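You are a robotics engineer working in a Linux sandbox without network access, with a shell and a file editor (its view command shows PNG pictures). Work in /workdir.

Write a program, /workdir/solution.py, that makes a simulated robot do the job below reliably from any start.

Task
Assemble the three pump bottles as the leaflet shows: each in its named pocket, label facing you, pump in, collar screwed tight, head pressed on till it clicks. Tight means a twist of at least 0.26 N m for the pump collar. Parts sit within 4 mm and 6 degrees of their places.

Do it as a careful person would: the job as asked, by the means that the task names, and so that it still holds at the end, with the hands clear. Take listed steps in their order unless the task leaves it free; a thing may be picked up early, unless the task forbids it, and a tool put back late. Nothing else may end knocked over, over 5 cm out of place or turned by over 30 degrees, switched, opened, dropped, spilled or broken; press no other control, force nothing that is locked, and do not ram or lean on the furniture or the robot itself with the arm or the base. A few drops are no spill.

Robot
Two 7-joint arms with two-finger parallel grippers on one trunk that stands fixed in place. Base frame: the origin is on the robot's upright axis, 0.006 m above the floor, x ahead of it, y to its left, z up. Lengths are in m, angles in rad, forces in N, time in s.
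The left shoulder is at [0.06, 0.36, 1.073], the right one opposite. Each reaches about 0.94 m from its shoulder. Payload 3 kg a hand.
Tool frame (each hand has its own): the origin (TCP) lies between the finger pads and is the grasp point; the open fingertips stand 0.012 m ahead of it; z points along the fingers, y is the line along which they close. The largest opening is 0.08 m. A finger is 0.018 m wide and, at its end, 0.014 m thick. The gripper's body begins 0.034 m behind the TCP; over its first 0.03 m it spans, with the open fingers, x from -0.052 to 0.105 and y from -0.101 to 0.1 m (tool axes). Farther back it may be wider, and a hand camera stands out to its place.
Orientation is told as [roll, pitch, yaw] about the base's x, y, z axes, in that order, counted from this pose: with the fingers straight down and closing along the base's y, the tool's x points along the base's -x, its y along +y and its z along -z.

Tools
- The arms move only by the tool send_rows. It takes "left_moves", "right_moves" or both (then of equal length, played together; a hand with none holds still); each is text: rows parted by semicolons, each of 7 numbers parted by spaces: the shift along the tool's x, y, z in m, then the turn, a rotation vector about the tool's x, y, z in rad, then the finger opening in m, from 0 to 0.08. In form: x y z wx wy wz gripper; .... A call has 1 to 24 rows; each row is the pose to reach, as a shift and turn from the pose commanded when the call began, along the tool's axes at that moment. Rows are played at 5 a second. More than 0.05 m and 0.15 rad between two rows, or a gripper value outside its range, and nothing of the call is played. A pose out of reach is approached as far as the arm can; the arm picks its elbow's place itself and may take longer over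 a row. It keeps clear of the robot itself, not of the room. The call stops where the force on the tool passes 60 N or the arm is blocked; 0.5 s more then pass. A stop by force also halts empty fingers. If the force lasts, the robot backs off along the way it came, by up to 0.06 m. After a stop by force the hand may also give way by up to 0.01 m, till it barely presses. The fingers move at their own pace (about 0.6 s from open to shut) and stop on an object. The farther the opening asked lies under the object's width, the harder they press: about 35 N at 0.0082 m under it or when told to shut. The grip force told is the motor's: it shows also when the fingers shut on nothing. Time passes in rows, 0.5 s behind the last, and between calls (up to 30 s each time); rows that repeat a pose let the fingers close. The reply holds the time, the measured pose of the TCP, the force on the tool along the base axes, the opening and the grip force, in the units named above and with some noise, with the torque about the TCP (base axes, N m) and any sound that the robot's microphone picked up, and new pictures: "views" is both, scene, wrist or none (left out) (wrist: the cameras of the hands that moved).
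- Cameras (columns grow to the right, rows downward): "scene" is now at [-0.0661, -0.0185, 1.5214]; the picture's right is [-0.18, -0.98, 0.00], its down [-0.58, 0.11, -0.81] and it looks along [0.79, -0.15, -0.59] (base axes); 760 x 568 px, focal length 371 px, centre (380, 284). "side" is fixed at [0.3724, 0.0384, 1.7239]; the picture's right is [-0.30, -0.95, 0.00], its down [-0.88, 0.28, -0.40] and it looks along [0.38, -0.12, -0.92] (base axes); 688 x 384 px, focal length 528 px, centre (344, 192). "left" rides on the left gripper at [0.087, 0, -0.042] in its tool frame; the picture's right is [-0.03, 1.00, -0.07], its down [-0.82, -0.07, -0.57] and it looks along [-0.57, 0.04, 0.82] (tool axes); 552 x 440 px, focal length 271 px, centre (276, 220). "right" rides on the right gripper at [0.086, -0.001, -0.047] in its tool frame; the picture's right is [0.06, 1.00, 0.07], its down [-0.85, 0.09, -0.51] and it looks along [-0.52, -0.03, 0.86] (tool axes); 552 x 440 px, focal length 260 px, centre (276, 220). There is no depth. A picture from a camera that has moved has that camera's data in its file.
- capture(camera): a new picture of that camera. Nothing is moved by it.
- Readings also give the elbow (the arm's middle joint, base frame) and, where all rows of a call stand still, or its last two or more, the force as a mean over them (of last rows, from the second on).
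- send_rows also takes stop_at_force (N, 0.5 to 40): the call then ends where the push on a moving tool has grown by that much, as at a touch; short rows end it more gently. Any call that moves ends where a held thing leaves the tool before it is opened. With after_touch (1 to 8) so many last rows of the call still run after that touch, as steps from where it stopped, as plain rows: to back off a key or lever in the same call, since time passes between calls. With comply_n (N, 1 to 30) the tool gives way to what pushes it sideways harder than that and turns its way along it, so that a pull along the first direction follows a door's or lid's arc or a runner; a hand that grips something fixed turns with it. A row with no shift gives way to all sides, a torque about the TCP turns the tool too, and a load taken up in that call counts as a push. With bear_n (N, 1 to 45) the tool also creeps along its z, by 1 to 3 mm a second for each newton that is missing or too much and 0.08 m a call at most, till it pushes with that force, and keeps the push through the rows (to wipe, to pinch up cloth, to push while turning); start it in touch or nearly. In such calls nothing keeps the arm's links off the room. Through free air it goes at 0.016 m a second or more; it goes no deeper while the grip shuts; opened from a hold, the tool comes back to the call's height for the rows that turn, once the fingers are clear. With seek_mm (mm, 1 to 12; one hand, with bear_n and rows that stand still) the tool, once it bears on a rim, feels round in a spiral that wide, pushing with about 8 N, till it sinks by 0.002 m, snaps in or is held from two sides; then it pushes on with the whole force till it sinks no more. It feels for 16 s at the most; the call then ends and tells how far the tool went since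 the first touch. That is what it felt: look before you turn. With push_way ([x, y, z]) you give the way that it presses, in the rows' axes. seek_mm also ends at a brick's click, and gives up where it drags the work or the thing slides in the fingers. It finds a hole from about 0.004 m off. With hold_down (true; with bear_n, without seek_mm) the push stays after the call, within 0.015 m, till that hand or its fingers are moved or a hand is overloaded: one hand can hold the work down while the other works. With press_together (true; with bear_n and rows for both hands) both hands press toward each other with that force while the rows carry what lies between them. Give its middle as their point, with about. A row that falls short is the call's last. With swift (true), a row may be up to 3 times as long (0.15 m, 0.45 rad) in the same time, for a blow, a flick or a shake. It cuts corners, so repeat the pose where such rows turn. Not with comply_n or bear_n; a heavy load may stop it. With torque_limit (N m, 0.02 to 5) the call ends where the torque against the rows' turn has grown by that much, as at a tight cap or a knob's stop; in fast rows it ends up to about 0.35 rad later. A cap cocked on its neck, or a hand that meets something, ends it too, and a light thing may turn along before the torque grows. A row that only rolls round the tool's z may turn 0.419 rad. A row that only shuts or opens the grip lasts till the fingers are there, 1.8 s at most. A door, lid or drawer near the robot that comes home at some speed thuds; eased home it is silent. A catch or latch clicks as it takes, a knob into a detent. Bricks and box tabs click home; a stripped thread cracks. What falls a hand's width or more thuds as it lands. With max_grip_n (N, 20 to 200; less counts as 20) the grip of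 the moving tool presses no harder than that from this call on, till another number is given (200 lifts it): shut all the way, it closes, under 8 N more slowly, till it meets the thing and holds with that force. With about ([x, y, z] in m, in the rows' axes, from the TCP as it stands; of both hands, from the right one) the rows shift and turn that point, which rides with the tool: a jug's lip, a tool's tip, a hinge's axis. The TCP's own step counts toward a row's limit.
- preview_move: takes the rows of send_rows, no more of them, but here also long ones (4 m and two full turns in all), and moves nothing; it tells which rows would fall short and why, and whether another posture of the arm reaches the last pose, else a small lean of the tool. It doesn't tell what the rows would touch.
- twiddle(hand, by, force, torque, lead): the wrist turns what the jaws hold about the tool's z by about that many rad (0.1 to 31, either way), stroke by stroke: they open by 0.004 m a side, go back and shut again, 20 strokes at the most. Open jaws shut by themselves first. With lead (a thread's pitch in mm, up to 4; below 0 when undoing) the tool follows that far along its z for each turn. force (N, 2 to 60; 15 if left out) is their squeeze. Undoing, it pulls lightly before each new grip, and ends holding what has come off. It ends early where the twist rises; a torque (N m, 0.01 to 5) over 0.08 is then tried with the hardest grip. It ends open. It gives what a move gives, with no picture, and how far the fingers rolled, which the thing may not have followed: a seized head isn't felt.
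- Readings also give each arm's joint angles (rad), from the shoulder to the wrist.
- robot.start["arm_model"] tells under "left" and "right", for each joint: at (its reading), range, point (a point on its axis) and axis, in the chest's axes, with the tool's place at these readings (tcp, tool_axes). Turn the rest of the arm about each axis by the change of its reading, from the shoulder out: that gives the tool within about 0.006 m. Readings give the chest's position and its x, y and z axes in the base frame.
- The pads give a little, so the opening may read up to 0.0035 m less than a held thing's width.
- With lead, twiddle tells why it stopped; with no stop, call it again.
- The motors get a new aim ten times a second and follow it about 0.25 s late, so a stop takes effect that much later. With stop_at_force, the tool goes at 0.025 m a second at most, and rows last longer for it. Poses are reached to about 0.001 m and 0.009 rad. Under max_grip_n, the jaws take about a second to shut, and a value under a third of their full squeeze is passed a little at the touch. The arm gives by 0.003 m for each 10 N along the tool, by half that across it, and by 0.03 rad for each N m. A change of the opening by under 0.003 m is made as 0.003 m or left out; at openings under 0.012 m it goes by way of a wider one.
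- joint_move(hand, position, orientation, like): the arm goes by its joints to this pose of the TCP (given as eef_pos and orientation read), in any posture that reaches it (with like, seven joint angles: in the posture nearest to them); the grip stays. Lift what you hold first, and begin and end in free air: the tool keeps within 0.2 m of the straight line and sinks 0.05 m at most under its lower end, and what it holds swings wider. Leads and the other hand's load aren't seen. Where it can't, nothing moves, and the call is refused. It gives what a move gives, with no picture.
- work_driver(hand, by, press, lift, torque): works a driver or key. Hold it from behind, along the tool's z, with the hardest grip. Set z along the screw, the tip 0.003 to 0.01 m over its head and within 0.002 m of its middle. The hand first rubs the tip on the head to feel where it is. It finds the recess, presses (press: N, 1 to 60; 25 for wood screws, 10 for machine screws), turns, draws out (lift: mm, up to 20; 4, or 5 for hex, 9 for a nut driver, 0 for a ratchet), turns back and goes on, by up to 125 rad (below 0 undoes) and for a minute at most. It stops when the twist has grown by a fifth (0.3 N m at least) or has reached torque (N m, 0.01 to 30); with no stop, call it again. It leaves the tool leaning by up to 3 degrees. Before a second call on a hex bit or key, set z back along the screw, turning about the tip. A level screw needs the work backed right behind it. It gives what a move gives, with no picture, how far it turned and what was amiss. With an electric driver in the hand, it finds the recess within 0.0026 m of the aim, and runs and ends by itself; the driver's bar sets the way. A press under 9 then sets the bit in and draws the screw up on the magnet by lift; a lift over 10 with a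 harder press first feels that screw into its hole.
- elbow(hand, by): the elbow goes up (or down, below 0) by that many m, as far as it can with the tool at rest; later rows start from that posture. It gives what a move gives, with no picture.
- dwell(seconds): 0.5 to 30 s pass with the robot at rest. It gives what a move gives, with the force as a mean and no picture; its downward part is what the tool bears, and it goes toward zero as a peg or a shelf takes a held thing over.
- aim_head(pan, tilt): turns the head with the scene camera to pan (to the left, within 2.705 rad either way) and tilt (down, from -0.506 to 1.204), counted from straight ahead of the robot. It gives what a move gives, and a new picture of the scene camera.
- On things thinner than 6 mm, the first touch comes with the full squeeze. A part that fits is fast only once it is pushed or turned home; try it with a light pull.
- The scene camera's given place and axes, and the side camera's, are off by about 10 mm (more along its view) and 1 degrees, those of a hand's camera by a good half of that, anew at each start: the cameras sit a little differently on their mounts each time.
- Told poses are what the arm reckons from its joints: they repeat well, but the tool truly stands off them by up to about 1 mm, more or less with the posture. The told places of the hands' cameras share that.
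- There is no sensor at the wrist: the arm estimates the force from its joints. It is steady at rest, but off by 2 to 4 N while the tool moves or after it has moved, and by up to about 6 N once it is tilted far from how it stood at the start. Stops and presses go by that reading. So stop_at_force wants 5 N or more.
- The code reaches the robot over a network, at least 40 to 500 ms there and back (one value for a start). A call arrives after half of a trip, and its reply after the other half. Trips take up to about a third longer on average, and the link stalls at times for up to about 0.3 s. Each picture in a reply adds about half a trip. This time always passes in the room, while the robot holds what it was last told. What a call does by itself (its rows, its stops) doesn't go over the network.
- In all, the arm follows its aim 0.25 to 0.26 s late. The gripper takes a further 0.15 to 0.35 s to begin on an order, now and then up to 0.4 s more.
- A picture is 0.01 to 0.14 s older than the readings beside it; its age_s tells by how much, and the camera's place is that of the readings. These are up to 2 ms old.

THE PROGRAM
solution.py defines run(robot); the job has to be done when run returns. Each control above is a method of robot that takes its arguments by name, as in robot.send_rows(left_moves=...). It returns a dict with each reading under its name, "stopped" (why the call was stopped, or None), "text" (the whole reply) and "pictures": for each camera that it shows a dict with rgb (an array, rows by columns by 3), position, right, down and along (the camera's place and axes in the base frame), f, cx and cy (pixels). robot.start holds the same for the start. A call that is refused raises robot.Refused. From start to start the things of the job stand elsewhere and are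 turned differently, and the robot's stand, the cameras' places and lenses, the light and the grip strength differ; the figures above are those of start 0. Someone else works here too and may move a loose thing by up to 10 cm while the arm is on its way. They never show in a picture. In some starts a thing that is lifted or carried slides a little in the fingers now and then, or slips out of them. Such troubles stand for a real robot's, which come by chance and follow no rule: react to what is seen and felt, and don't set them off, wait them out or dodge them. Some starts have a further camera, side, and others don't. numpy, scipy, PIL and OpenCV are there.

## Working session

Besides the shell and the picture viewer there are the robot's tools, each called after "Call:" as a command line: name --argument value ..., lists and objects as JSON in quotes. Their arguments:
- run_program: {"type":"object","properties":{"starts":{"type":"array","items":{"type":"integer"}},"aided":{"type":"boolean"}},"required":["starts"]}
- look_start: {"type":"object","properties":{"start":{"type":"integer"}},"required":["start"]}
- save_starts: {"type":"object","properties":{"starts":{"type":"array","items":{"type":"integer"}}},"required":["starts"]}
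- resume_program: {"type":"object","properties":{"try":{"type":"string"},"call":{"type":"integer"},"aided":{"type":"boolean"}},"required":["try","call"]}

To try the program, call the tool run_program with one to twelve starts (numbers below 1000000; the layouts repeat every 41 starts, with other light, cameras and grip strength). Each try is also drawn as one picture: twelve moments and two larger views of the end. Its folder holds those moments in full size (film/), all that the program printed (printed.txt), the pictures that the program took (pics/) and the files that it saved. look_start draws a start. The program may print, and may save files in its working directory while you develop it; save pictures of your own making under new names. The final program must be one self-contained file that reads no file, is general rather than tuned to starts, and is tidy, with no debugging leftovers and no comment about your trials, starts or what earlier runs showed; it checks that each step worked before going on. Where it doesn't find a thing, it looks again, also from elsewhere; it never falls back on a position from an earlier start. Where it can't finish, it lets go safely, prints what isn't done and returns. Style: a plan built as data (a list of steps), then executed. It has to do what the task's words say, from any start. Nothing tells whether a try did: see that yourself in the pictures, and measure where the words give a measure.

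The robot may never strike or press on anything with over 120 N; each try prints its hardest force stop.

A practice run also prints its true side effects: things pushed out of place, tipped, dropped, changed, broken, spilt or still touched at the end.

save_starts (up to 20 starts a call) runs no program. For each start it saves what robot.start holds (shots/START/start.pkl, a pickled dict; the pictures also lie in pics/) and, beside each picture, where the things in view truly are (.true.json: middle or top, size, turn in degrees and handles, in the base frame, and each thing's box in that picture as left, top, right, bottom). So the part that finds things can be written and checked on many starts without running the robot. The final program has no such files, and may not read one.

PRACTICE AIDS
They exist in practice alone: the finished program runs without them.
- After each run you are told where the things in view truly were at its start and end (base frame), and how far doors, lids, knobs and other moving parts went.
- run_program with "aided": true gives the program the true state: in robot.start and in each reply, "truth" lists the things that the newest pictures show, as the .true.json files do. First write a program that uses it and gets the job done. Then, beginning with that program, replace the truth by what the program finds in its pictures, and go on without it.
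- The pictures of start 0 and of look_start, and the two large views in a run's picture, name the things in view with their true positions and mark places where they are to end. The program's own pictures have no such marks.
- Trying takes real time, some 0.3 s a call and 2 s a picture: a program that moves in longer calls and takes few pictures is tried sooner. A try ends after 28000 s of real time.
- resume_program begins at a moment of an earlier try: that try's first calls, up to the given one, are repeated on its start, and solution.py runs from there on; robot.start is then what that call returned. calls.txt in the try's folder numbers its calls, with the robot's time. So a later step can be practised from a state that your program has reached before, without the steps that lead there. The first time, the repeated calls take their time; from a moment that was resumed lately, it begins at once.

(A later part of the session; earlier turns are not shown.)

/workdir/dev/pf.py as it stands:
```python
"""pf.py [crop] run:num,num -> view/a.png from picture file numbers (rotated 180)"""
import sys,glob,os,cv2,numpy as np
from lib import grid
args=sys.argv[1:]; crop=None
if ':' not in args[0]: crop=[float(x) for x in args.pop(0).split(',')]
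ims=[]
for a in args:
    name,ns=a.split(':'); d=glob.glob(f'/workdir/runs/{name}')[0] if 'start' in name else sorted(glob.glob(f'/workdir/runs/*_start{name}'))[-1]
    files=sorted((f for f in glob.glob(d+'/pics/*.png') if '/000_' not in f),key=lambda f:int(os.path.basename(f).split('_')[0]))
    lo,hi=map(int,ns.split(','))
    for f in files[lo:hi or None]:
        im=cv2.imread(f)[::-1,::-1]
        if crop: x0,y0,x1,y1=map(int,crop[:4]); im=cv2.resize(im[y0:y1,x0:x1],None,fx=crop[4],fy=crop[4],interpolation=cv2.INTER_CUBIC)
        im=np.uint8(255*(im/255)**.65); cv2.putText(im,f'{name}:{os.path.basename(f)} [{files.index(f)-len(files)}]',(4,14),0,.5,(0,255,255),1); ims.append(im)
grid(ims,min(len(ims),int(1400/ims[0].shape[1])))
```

```bash
cd /workdir && cat src/16_parts.py src/40_bench.py
```

```text
# ---------------------------------------------------------------- the kit and the hand
# Nominal sizes; the kit's true scale is measured. A part's front is its -y.

POCKET_PITCH, POCKET_FLOOR, HOLDER_TOP = 0.084, 0.010, 0.036
BOTTLE_TOP, STEM_TOP, PUMP_GRIP, TUBE_LENGTH = 0.116, 0.036, 0.0175, 0.108
TRAY_FLOOR, RACK_LINE, RACK_TOP = 0.005, 0.065, 0.120
NECK_WIDTH, COLLAR_WIDTH, COLLAR_LOOSE, COLLAR_TIGHT, THREAD_PITCH = 0.0274, 0.036, 0.0054, 0.0123, 0.0033
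NECK_FLATS = ALL_ROUND[1::2]
HEAD_WIDTH, HEAD_GRIP, HEAD_TOP, HEAD_DEPTH = 0.025, 0.019, 0.022, 0.0093
FINGERTIP = 0.012
COLOURS = ("brown", "green", "blue")
ROW, SIDES = (-1, 0, 1), (-1, 1)

HOLDER = Shape(box(0.2596, 0.0916, 0.0007, HOLDER_TOP, "pale"),
               *(box(0.0533, 0.0533, HOLDER_TOP, HOLDER_TOP, "black", x=place * POCKET_PITCH) for place in ROW),
               period=np.pi)
BOTTLES = {colour: Shape(box(0.052, 0.052, 0, 0.1, colour, rounding=0.006), rod(0.0137, 0.1, 0.1155),
                         rod(0.0091, BOTTLE_TOP, BOTTLE_TOP, "black"), period=np.pi / 2, tip=np.pi / 2)
           for colour in COLOURS}
PUMP = Shape(rod(0.0024, -TUBE_LENGTH, -0.04), rod(0.0075, -0.032, 0), rod(0.0134, 0, 0.002, "pale"),
             rod(0.0066, 0.002, 0.0188, "black"), rod(0.0054, 0.018, 0.027, "black"),
             rod(0.0034, 0.026, 0.0352, "black"), period=0)
COLLAR = Shape(rod(0.018, 0, 0.017, "brass"), rod(0.0071, 0.017, 0.017, "black"), period=0)
HEAD = Shape(rod(0.009, 0.0005, 0.012, "black"), rod(0.0125, 0.012, 0.02, "black"),
             rod(0.0105, 0.02, HEAD_TOP, "black"), box(0.008, 0.03, 0.0145, 0.0214, "black", y=-0.023, rounding=0.0015),
             tip=0.46)
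PUMP_TRAY = Shape(box(0.27, 0.23, 0.0135, 0.0135, "wood"), box(0.22, 0.04, 0.114, RACK_TOP, "wood", y=RACK_LINE),
                  *(box(0.008, 0.04, TRAY_FLOOR, 0.114, x=side * 0.106, y=RACK_LINE) for side in SIDES),
                  *(box(0.005, 0.23, 0, 0.016, None, x=side * 0.1325) for side in SIDES),
                  *(box(0.27, 0.005, 0, 0.016, None, y=side * 0.1125) for side in SIDES))

HAND_BODY = (box(0.044, 0.208, -0.100, -0.034), box(0.064, 0.07, -0.105, -0.06),
             box(0.032, 0.034, -0.080, -0.043, x=-0.036), box(0.04, 0.028, -0.085, -0.046, x=0.1),
             box(0.07, 0.028, -0.095, -0.070, x=0.055), box(0.06, 0.18, -0.135, -0.100),
             *(Prism(radius * level(np.arange(8) * np.pi / 4)[:, :2], low, high, "plain")
               for radius, low, high in ((0.048, -0.18, -0.105), (0.06, -0.27, -0.18))))
HAND_CORNERS = np.array([(x, side * y, z) for side in SIDES for x, y, z in (
    (0.009, 0.03, 0.012), (-0.009, 0.03, 0.012), (0.022, 0.104, -0.034), (-0.022, 0.104, -0.034),
    (0.12, 0.014, -0.046), (-0.052, 0.017, -0.043), (0.055, 0.04, -0.27), (-0.055, 0.04, -0.27))])


@functools.lru_cache(maxsize=None)
def fingers_at(opening):
    return [box(width, thickness, low, high, y=side * (opening + thickness) / 2) for side in SIDES
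            for width, thickness, low, high in ((0.018, 0.015, -0.008, 0.012), (0.021, 0.027, -0.034, -0.008))]


# ---------------------------------------------------------------- what is known of the table

SEEN, CLEARLY_SEEN = 0.42, 0.65
STANDING = np.diag((0.02, 0.02, 0, 0, 0, 0.3))
LYING = np.diag((0.02, 0.02, 0.005, 0.2, 0.2, 0.3))
FLOATING = np.diag((0.03, 0.03, 0.02, 0, 0, 0.3))
ON_AXIS = np.diag((0.0001, 0.0001, 0.01, 0, 0, 0.1))
COCKED = np.diag((0.0005, 0.0005, 0.001, 0.1, 0.1, 0.1))
HELD_FIRM = np.diag((0, 0.0005, 0.003, 0, 0, 0))
HELD_PUSHED = np.diag((0.003, 0.0005, 0.003, 0, 0, 0))
HELD_TURNED = np.diag((0.0002, 0.0005, 0.003, 0.01, 0.1, 0.1))
MOUNT_SLACK = (0.005, 0.007)
CELL = 0.005
GROUND = np.stack(np.meshgrid(np.arange(0.4, 1.1, CELL), np.arange(-0.6, 0.8, CELL), 0, indexing="ij"), -1)[:, :, 0]


def ground_cells(points):
    cells = np.round((points[..., :2] - GROUND[0, 0, :2]) / CELL).astype(int)
    return tuple(np.clip(cells[..., axis], 0, GROUND.shape[axis] - 1) for axis in range(2))


def front_grid(xs, zs, depth):
    """Points on a thing's front, in its own frame, row by row."""
    return np.array([[(x, -depth, z) for x in xs] for z in zs])


class Bench:
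    """Where the things are, and where there is room."""

    def __init__(self):
        self.things, self.table, self.scale = [], 0.0, 1.0
        self.holder = self.tray = None
        self.order = COLOURS
        self.room = np.zeros(GROUND.shape[:2])
        self.backdrop = self.bottle_spots = np.zeros((0, 3))

    def named(self, name):
        return next(thing for thing in self.things if thing.name == name)

    def load(self, thing):
        """Everything that rests on a thing."""
        direct = [other for other in self.things if other.rests_on is thing]
        return direct + [more for other in direct for more in self.load(other)]

    def move(self, thing, to):
        change = to @ inverse(thing.pose)
        for each in (thing, *self.load(thing)):
            each.pose = change @ each.pose

    def pocket(self, place):
        """A bottle's pose in the holder's frame."""
        return pose(self.scale * (place * POCKET_PITCH * X + POCKET_FLOOR * Z))

    def add(self, names, shape, views, at, reach, rests_on=None):
        """Find so many standing things of a shape around a point."""
        sample = Thing(names[0], shape, scale=self.scale, rests_on=rests_on)
        stances = [upright(*at, yaw) for yaw in shape.yaws()]
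        sightings, found = search(sample, views, self.things, stances, reach, FLOATING, tries=3 * len(names) + 1), []
        for seen in sorted(sightings, key=lambda seen: -agreement(seen, views, self.things, by_paint=0.6)):
            if seen.agreement > 0.7 * SEEN and all(apart(seen.pose, other.pose) > 0.02 for other in found):
                found.append(seen)
        if len(found) < len(names):
            raise Trouble(f"the {names[len(found)]} is not to be seen")
        found = [replace(seen, name=name, pose=upright(*seen.at[:2], at[2], yaw_of(seen.pose)))
                 for seen, name in zip(found, names)]
        self.things += found
        return found

    def find_holder(self, views):
        stances = [upright(0.77, 0.1, height, yaw) for height in (0.70, 0.74, 0.78) for yaw in HOLDER.yaws()]
        sightings = [seen for view in views[1:-1]
                     for seen in search(Thing("holder", HOLDER), [view], [], stances, 0.24, FLOATING, tries=2)]
        self.holder = max(sightings, key=lambda seen: seen.agreement, default=None)
        if self.holder is None or self.holder.agreement < SEEN:
            raise Trouble("the holder is not to be seen")
        self.things = [self.holder]
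        self.calibrate(views, 0.06)

    def find_parts(self, left_views, right_views):
        (x, y, _), floor = self.holder.at, self.table + TRAY_FLOOR * self.scale
        for colour in COLOURS:
            self.add([f"{colour} bottle"], BOTTLES[colour], left_views, (x - 0.05, y + 0.3, floor), 0.3)
        ordinals = ("first", "second", "third")
        pumps = self.add([f"{which} pump" for which in ordinals], PUMP, right_views,
                         (x, y - 0.3, self.table + RACK_TOP * self.scale), 0.24)
        right, middle, left = sorted((pump.at for pump in pumps), key=lambda at: at[1])
        if norm(left + right - 2 * middle) > 0.02:
            raise Trouble("the pumps are not to be seen in their rack")
        rack = upright(*middle[:2], self.table, np.arctan2(*(right - left)[1::-1]))
        self.tray = Thing("pump tray", PUMP_TRAY, rack @ pose(-RACK_LINE * self.scale * Y), self.scale)
        self.things.append(self.tray)
        for pump in pumps:
            pump.rests_on = self.tray
        for name, shape in (("collar", COLLAR), ("head", HEAD)):
            self.add([f"{which} {name}" for which in ordinals], shape, right_views,
                     self.tray.to_base((0, -0.03, TRAY_FLOOR)), 0.14, self.tray)

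    def calibrate(self, views, reach):
        """Fit the things, their scale, the table's height and the cameras' mounts to all views at once."""
        guides = {}
        for thing, view in itertools.product(self.things, views):
            if thing is not self.tray and len(view.edges(thing, self.things)) > 0.6 * len(thing.outline(view.eye)):
                for seen in search(thing, [view], self.things, [thing.pose], reach, FLOATING, tries=2)[:1]:
                    if seen.agreement > SEEN:
                        guides[thing, view] = seen
        if len({view for _, view in guides}) < len(views) / 2:
            raise Trouble("the pictures do not agree")
        fit(self.things, views, self.things, STANDING, (0.05, 0.1), MOUNT_SLACK, (30, 20, 10, 6, 4, 3), guides)
        fit(self.things, views, self.things, STANDING, (0.01, 0.02), MOUNT_SLACK)
        self.table, self.scale = self.holder.at[2], self.holder.scale

    def set_height(self, table, views):
        """Take the table's height from a touch, and fit the cameras' mounts to that."""
        for share in (0.5, 1):
            rise = share * (table - self.table)
            self.table += rise
            for thing in self.things:
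                thing.pose = shifted(thing.pose, rise * Z)
            fit(self.things, views, self.things, STANDING, (0, 0.02), MOUNT_SLACK)
        self.scale = self.holder.scale

    def map_table(self, views):
        """Note how much bare table there is around each spot, and what stands behind the work."""
        points = (GROUND + self.table * Z).reshape(-1, 3)
        looks, green, wood = np.zeros((3, len(points)))
        table_red, table_blue, _ = tints(TABLE_GREEN)
        for view in views:
            seen, colours = view.sees(points, self.things), view.colours(points)
            red, blue, _ = tints(colours)
            looks += seen
            green += seen & (abs(red - table_red + 0.02) < 0.09) & (abs(blue - table_blue + 0.03) < 0.15)
            wood += seen & (red - blue > 0.3) & (red > 0.05)
        under = [(abs(thing.to_own(points)[:, :2]) < thing.shape.points[:, :2].max(axis=0) + rim).all(axis=1)
                 for thing, rim in ((self.holder, 0.008), (self.tray, 0.004), (self.holder, 0.05))]
        bare = (green > 0.45 * looks) | under[0] | (under[2] & (looks == 0))
        bare = ndimage.median_filter(bare.reshape(self.room.shape), 5)
        self.room = CELL * ndimage.distance_transform_edt(np.pad(bare & ~under[1].reshape(bare.shape), 1))[1:-1, 1:-1]
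        low = bare | ((green + wood > 0.4 * looks) | under[1]).reshape(bare.shape)
        behind = ndimage.binary_opening(~low & (GROUND[..., 0] > self.holder.at[0]), iterations=5)
        behind = np.logical_or.accumulate(ndimage.binary_propagation(behind & (GROUND[..., 0] > 1.0), mask=behind))
        face = GROUND[behind & ~ndimage.binary_erosion(behind, border_value=1)][::2]
        self.backdrop = np.vstack([face + (self.table + height) * Z for height in np.arange(0.03, 0.28, 0.03)])

    def face_tints(self, thing, turn, grid, views):
        """For each view that shows a side of a thing: how squarely it does, and the tints on a grid there."""
        side = replace(thing, pose=thing.pose @ pose(turn=turn * Z))
        points = side.to_base(grid)
        for view in views:
            facing = unit(points.mean(axis=(0, 1)) - view.eye) @ side.pose[:3, 1]
            if facing > 0.25 and view.sees(points.reshape(-1, 3), self.things).all():
                yield facing, np.array(tints(view.colours(points)))

    def read_label(self, bottle, views):
        """Evidence for the label on each of a bottle's sides: above 0 it is there, at 0 the side is unseen."""
        grid = front_grid(np.linspace(-0.015, 0.015, 7), (0.030, 0.041, 0.083, 0.093), 0.026)
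        evidence = np.zeros(4)
        for side in range(4):
            for facing, (_, _, light) in self.face_tints(bottle, side * np.pi / 2, grid, views):
                lighter = min(np.median(light[1] - light[0]), np.median(light[2] - light[3]))
                evidence[side] += facing * np.clip(lighter / 0.08 - 1, -1, 2)
        return evidence

    def read_plates(self, views):
        """Evidence for the name plates on the holder's front and back, with the order of their colours."""
        grid = front_grid(POCKET_PITCH * (np.arange(36) / 12 - 1.5 + 1 / 24), (0.015, 0.024, 0.031), 0.046)
        hues = {"brown": (0.8, -0.3), "green": (-0.8, -0.5), "blue": (-0.4, 0.9)}
        orders = list(itertools.permutations(COLOURS))
        evidence = np.zeros((2, len(orders)))
        for side in range(2):
            for facing, tint in self.face_tints(self.holder, side * np.pi, grid, views):
                plates = np.median((tint[:2, :2].mean(axis=1) - tint[:2, 2]).reshape(2, 3, 12)[..., 2:-2], axis=-1).T
                match = np.array([np.sum((plates - plates.mean(axis=0)) * [hues[colour] for colour in order])
                                  for order in orders])
                evidence[side] += facing * np.maximum(match / 0.1 - 1, -1)
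        return evidence.max(axis=1), orders[evidence.max(axis=0).argmax()]

    def spot(self, thing, views, reach=0.012, stances=None, least=SEEN):
        """Look for a thing, with what rests on it, around where it is believed to be; tells whether it is there."""
        load = self.load(thing)
        for bottle in (other for other in load if other.rests_on is self.holder):
            self.move(bottle, thing.pose @ self.pocket(round(thing.to_own(bottle.at)[0] / POCKET_PITCH)))
        others = [other for other in self.things if other is not thing and other not in load and not other.lost]
        rivals = [other for other in others if other.kind == thing.kind]
        slack = STANDING * (1, 1, 1, 1, 1, thing.shape.period > 0 and thing.rests_on is not self.holder)
        whole, pivot = thing.joined(load), pose(views[0].tool[:3, 3] if load and views else thing.at)
        if stances:
            sightings = [seen for poses in stances for seen in search(
                whole, views, others, poses, reach, LYING if tilt_of(poses[0]) else slack, tries=6)]
        else:
            sightings = search(whole, views, others, [thing.pose], reach, slack, tries=1) + [
                fitted(whole, pivot @ pose(turn=turn * Z) @ inverse(pivot) @ thing.pose, views, others, slack)
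                for turn in ((0, 0.05, -0.05, 0.12, -0.12, 0.2, -0.2, 0.28, -0.28) if slack[5, 5] else (0,))]
            if thing.kind == "bottle" and slack[5, 5]:
                # A bottle's outline changes little with a small turn, so a turn has to show clearly.
                unturned = fitted(whole, thing.pose, views, others, slack * (1, 1, 1, 1, 1, 0))
                sightings = [unturned] + [seen for seen in sightings if seen.agreement > unturned.agreement + 0.035]
        if thing.shape is HEAD:
            sightings = [self.weigh_stance(seen, views, others) for seen in best_first(sightings)[:4]]
        for seen in best_first(sightings):
            thing.agreement = seen.agreement
            if seen.agreement < least:
                break
            if all(apart(seen.pose, rival.pose) > 0.019 * self.scale for rival in rivals):
                turn = 0 if seen.lying else yaw_of(inverse(thing.pose) @ seen.pose)
                self.move(thing, seen.pose @ pose(turn=(wrap(turn, whole.shape.period or 1e-6) - turn) * Z))
                thing.lost = False
                return True
        return False

    def weigh_stance(self, head, views, others):
        """A head's sighting, upright or tipped onto its spout; the two look alike, so a tip has to show clearly."""
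        on_tray = np.all(abs(self.tray.to_own(head.at)[:2]) < PUMP_TRAY.points[:, :2].max(axis=0))
        floor = self.tray.to_base(TRAY_FLOOR * Z)[2] if on_tray else head.to_base(HEAD.points)[:, 2].min()
        sightings = []
        for stance in (pose(), head.tipped()):
            stance = shifted(stance, carry(stance, head.scale * HEAD_GRIP * Z) * (-1, -1, 0))
            poses = [upright(*head.to_base(HEAD_GRIP * Z)[:2], floor, yaw_of(head.pose) + turn) @ stance
                     for turn in (0, 0.2, -0.2)]
            sightings += [fitted(head, poses[0], views, others, STANDING),
                          *search(head, views, others, poses, 0.012, STANDING, tries=1)]
        return max(sightings, key=lambda seen: seen.agreement - 0.12 * tilt_of(seen.pose))

    def spot_anywhere(self, thing, views, middle, reach):
        """Look for a thing that stands, or else has fallen over, on the table, on a tray or on the holder."""
        levels = ((0, TRAY_FLOOR), (POCKET_FLOOR, HOLDER_TOP))[:1 + (apart(middle, self.holder.pose) < 0.18)]
        standing = [[middle @ upright(0, 0, floor * self.scale, yaw)
                     for floor in floors for yaw in thing.joined(self.load(thing)).shape.yaws()]
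                    for floors in ([(0,)] if thing is self.holder else levels)]
        fallen = [[middle @ upright(0, 0, floor, yaw) @ thing.tipped(share) for yaw in np.arange(0, 2 * np.pi, 0.18)]
                  for floor, share in ((0.003, 1), (HOLDER_TOP, 1), (0.003, 0.75)) if thing.shape.tip]
        return (self.spot(thing, views, reach, standing, CLEARLY_SEEN if fallen else SEEN)
                or bool(fallen) and self.spot(thing, views, reach, standing + fallen))

    def refresh_tray(self, view):
        """Take the places of the rack and of the parts near the hand anew from a close picture."""
        things = [thing for thing in self.load(self.tray) if apart(thing.pose, view.tool) < 0.1]
        rack = self.tray.to_base([(x, RACK_LINE - 0.021, RACK_TOP + 0.001) for x in np.linspace(-0.1, 0.1, 9)])
        for thing in things + [self.tray] * bool(view.sees(rack, self.things).mean() > 0.4):
            seen = fitted(thing, thing.pose, [view], self.things, STANDING)
            if seen.agreement > 0.6:
                thing.pose = seen.pose

    def spot_on_axis(self, part, frame, views):
        """The best sighting of a part at a pose or a little above it; a head may also be turned or cocked."""
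        slack = ON_AXIS * (1, 1, 1, 1, 1, part.shape.period > 0)
        turns = (0, 0.2, -0.2, 0.4, -0.4, 0.6, -0.6) if part.shape is HEAD else (0,)
        sightings = [fitted(part, frame @ upright(0, 0, rise, turn), views, self.things, slack)
                     for rise in (-0.003, 0, 0.003, 0.006, 0.009) for turn in turns]
        if part.shape is HEAD and best_first(sightings)[0].agreement < SEEN:
            sightings += [fitted(part, frame @ pose(0.007 * Z, 0.25 * level(way)), views, self.things, COCKED)
                          for way in ALL_ROUND[::4]]
        return best_first(sightings)[0]

    def spot_in_hand(self, arm, view):
        """See whether the held part has slid between the fingers, or has turned.

        A collar is seen edge on, which tells too little of its distance from the camera.
        """
        part, tool = arm.held, arm.pose
        axes = linalg.block_diag(np.column_stack([tool[:3, :2], Z]), tool[:3, :3])
        axes[:3] += np.cross(axes[3:].T, part.at - tool[:3, 3]).T
        axes[:, 5] *= part.shape.period > 0
        slid = [shifted(part.pose, -drop * Z) for drop in (0, 0.003, 0.006, 0.009)]
        pushed = [shifted(guess, 0.004 * side * tool[:3, 0])
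                  for guess in slid[:3] for side in SIDES if part.shape is not COLLAR]
        turns = [angle * axis for angle in (0.12, -0.12, 0.26, -0.26) for axis in (Y, Z)[:1 + (part.shape.period > 0)]]
        turned = [tool @ pose(turn=turn) @ inverse(tool) @ guess for guess in slid[::2] for turn in turns]
        cases = ((slid, HELD_FIRM, 0), (pushed, HELD_PUSHED, 0.11), (turned, HELD_TURNED, 0.11))
        doubts = {fitted(part, guess, [view], self.things, axes @ slack): doubt
                  for guesses, slack, doubt in cases for guess in guesses}
        seen = max(doubts, key=lambda seen: seen.agreement - doubts[seen])
        part.agreement = seen.agreement
        if seen.agreement > SEEN:
            part.pose, arm.held_pose = seen.pose, inverse(tool) @ seen.pose

    def free_radius(self, spots, part):
        """For each spot, the horizontal distance to the nearest foot of anything but this part."""
        points = np.vstack([thing.to_base(thing.shape.points) for thing in self.things if thing is not part])
        return norm((spots[:, None] - points[points[:, 2] < self.table + 0.04])[..., :2]).min(axis=1)

    def within_span(self, tool):
        """Whether a hand stays over the span of the work, beside which a wall may stand."""
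        return all((side * carry(tool, HAND_CORNERS)[:, 1]).max()
                   < max(0.57, *(side * thing.at[1] + 0.14 for thing in self.things)) for side in SIDES)

    def clearance_of(self, arm, poses):
        held = arm.held and replace(arm.held, pose=arm.held_pose)
        return self.clearance(poses, max(arm.opening, arm.width), (arm.held,), held).min()

    def clearance(self, poses, opening, ignored=(), held=None):
        """For each tool pose, the least distance of the hand and of what it holds from everything else."""
        points = np.vstack([self.backdrop] + [thing.to_base(thing.shape.points)
                                              for thing in self.things if thing not in ignored])
        bodies = [(pose(), 1.0, (*HAND_BODY, *fingers_at(round(opening, 3))))]
        if held is not None:
            bodies.append((held.pose, held.scale, held.shape.prisms))
        poses = np.asarray(poses)
        points = points[cdist(poses[:, :3, 3], points).min(axis=0) < 0.29]
        lowest = (poses[:, 2, :3] @ HAND_CORNERS.T).min(axis=1) + poses[:, 2, 3]
        gaps = np.minimum(0.05, 0.008 + lowest - self.table - TRAY_FLOOR)
        for offset, scale, prisms in bodies:
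            centres = scale * np.array([prism.centre for prism in prisms])
            radii = scale * np.array([prism.radius for prism in prisms])
            for index, frame in enumerate(poses @ offset):
                for prism, close in zip(prisms, cdist(carry(frame, centres), points) < radii[:, None] + 0.025):
                    if close.any():
                        own = (points[close] - frame[:3, 3]) @ frame[:3, :3] / scale
                        gaps[index] = min(gaps[index], scale * prism.distance(own).min())
        return gaps
```

```bash
cd /workdir/dev && python pf.py 60,100,492,440,1.0 070_start329:-14,-5
```

```text
(no output)
```

View /workdir/view/a.png

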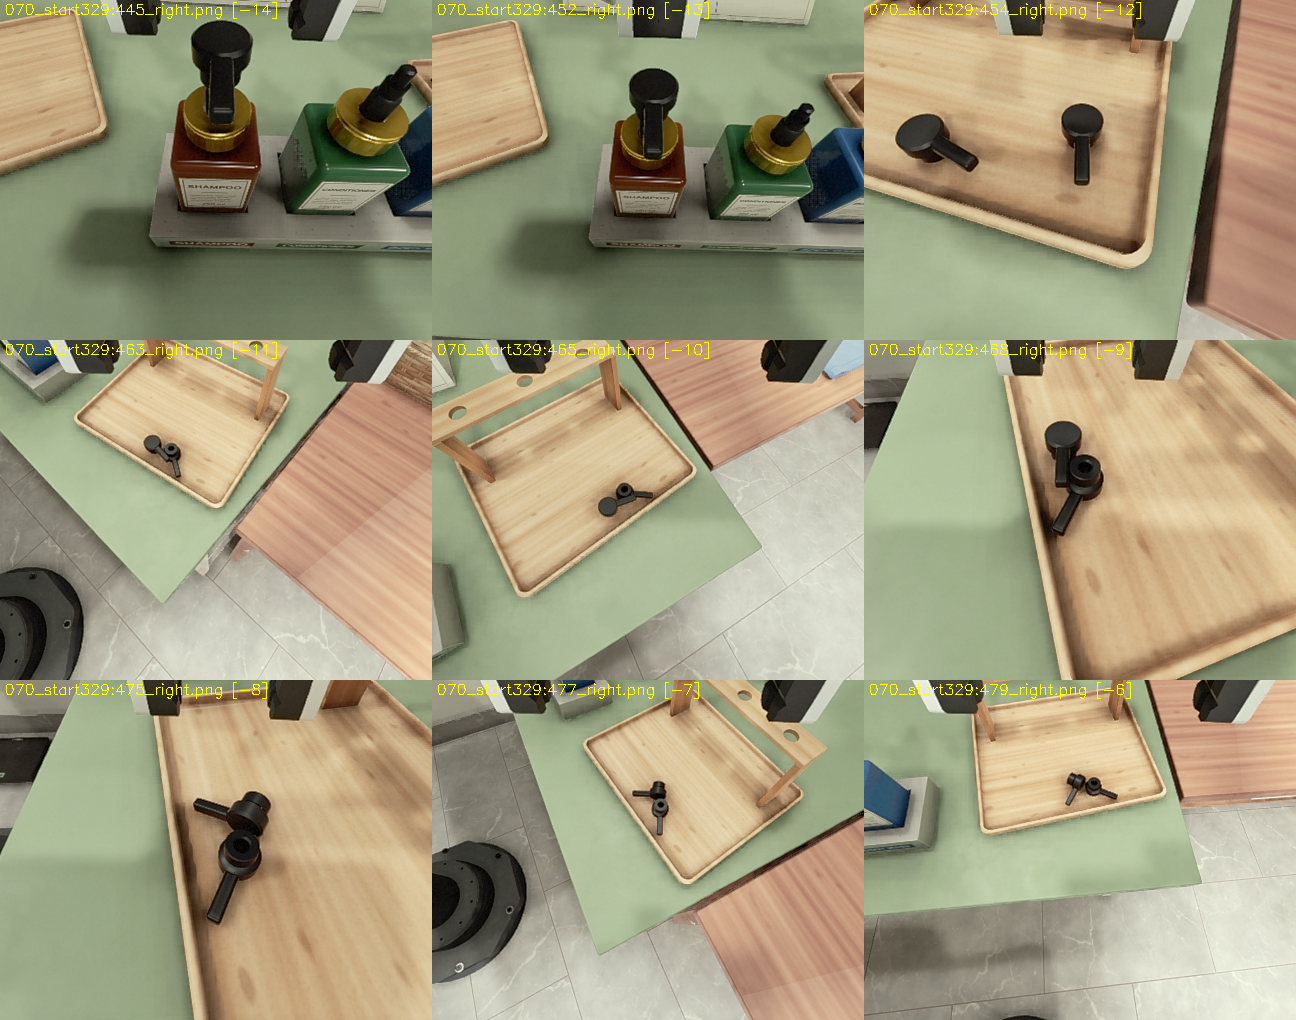

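```bash
cd /workdir && grep -H "slipped" runs/*/printed.txt | grep "Trying" | sed 's/printed.txt//' | cut -c1-150; echo; grep -H "Not done" runs/*/printed.txt | cut -c1-110; ls runs | wc -l
```

```text
runs/023_start203/:Trying to set the holder with its name plates to the front: the holder slipped out of the fingers.
runs/030_start223/:Trying to set the holder with its name plates to the front: the holder slipped out of the fingers.
runs/032_start231/:Trying to stand the middle bottle in its pocket: the green bottle slipped out of the fingers.
runs/033_start227/:Trying to stand the right bottle in its pocket: the blue bottle slipped out of the fingers.
runs/033_start227/:Trying to stand the middle bottle in its pocket: the green bottle slipped out of the fingers.
runs/033_start227/:Trying to stand the left bottle in its pocket: the brown bottle slipped out of the fingers.
runs/033_start230/:Trying to stand the right bottle in its pocket: the blue bottle slipped out of the fingers.
runs/033_start230/:Trying to stand the middle bottle in its pocket: the green bottle slipped out of the fingers.
runs/033_start230/:Trying to stand the left bottle in its pocket: the brown bottle slipped out of the fingers.
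runs/033_start231/:Trying to stand the right bottle in its pocket: the blue bottle slipped out of the fingers.
runs/033_start231/:Trying to stand the middle bottle in its pocket: the green bottle slipped out of the fingers.
runs/033_start231/:Trying to stand the left bottle in its pocket: the brown bottle slipped out of the fingers.
runs/033_start233/:Trying to stand the right bottle in its pocket: the blue bottle slipped out of the fingers.
runs/033_start233/:Trying to stand the middle bottle in its pocket: the green bottle slipped out of the fingers.
runs/033_start233/:Trying to stand the left bottle in its pocket: the brown bottle slipped out of the fingers.
runs/034_start239/:Trying to stand the right bottle in its pocket: the blue bottle slipped out of the fingers.
runs/039_start215/:Trying to stand the left bottle in its pocket: the brown bottle slipped out of the fingers.
runs/050_start245/:Trying to stand the middle bottle in its pocket: the green bottle slipped out of the fingers.
runs/050_start272/:Trying to stand the left bottle in its pocket: the brown bottle slipped out of the fingers.
runs/050_start273/:Trying to stand the right bottle in its pocket: the blue bottle slipped out of the fingers.
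runs/051_start278/:Trying to stand the middle bottle in its pocket: the green bottle slipped out of the fingers.
runs/051_start278/:Trying to stand the left bottle in its pocket: the brown bottle slipped out of the fingers.
runs/055_start278/:Trying to stand the middle bottle in its pocket: the green bottle slipped out of the fingers.
runs/060_start304/:Trying to set the holder with its name plates to the front: the holder slipped out of the fingers.
runs/061_start313/:Trying to set the holder with its name plates to the front: the holder slipped out of the fingers.
runs/061_start318/:Trying to stand the left bottle in its pocket: the brown bottle slipped out of the fingers.
runs/070_start329/:Trying to put the middle head on: the first head slipped out of the fingers.

runs/020_start100/printed.txt:Not done: stand the right bottle in its pocket; stand the middle bottle in its p
runs/020_start101/printed.txt:Not done: lay the left collar on; screw the left collar tight; lay the middle co
runs/021_start10/printed.txt:Not done: screw the left collar tight; lay the middle collar on; screw the middle
runs/021_start101/printed.txt:Not done: press the left head on; press the middle head on; press the right head
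runs/021_start104/printed.txt:Not done: stand the middle bottle in its pocket; stand the left bottle in its po
runs/022_start105/printed.txt:Not done: lay the right collar on; screw the right collar tight; peck.
runs/023_start200/printed.txt:Not done: lay the middle collar on; screw the middle collar tight; lay the right
runs/023_start201/printed.txt:Not done: press the left head on; press the middle head on; press the right head
runs/023_start205/printed.txt:Not done: press the middle head on; press the right head on; check the finished 
runs/023_start206/printed.txt:Not done: press the right head on; check the finished set.
runs/024_start201/printed.txt:Not done: put the left head on; press the left head home; put the middle head on
runs/024_start205/printed.txt:Not done: put the left head on; press the left head home; put the middle head on
runs/024_start206/printed.txt:Not done: put the left head on; press the left head home; put the middle head on
runs/024_start207/printed.txt:Not done: set the holder with its name plates to the front; stand the right bott
runs/024_start209/printed.txt:Not done: lay the middle collar on; screw the middle collar tight; lay the right
runs/027_start207/printed.txt:Not done: put the left pump in; put the middle pump in; put the right pump in; l
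runs/027_start211/printed.txt:Not done: lay the left collar on; screw the left collar tight; lay the middle co
runs/029_start211/printed.txt:Not done: lay the left collar on; screw the left collar tight; lay the middle co
runs/029_start216/printed.txt:Not done: set the holder with its name plates to the front; stand the right bott
runs/031_start226/printed.txt:Not done: put the left head on; press the left head home; point the left spout t
runs/032_start231/printed.txt:Not done: stand the middle bottle in its pocket; stand the left bottle in its po
runs/032_start232/printed.txt:Not done: put the right head on; press the right head home; point the right spou
runs/033_start227/printed.txt:Not done: stand the middle bottle in its pocket; stand the left bottle in its po
runs/033_start230/printed.txt:Not done: stand the middle bottle in its pocket; stand the left bottle in its po
runs/033_start233/printed.txt:Not done: stand the middle bottle in its pocket; stand the left bottle in its po
runs/034_start237/printed.txt:Not done: put the middle head on; press the middle head home; point the middle s
runs/034_start238/printed.txt:Not done: put the right head on; press the right head home; point the right spou
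runs/039_start215/printed.txt:Not done: put the right head on; press the right head home; point the right spou
runs/042_start255/printed.txt:Not done: put the middle head on; press the middle head home; point the middle s
runs/042_start258/printed.txt:Not done: put the left head on; press the left head home; point the left spout t
runs/042_start262/printed.txt:Not done: put the left head on; press the left head home; point the left spout t
runs/042_start263/printed.txt:Not done: put the left head on; press the left head home; point the left spout t
runs/051_start277/printed.txt:Not done: lay the right collar on; screw the right collar tight; put the left he
runs/061_start311/printed.txt:Not done: put the right head on; press the right head home; point the right spou
runs/061_start314/printed.txt:Not done: press the middle head home; point the middle spout to the front; put t
runs/070_start329/printed.txt:Not done: put the middle head on; press the middle head home; point the middle s
229
```

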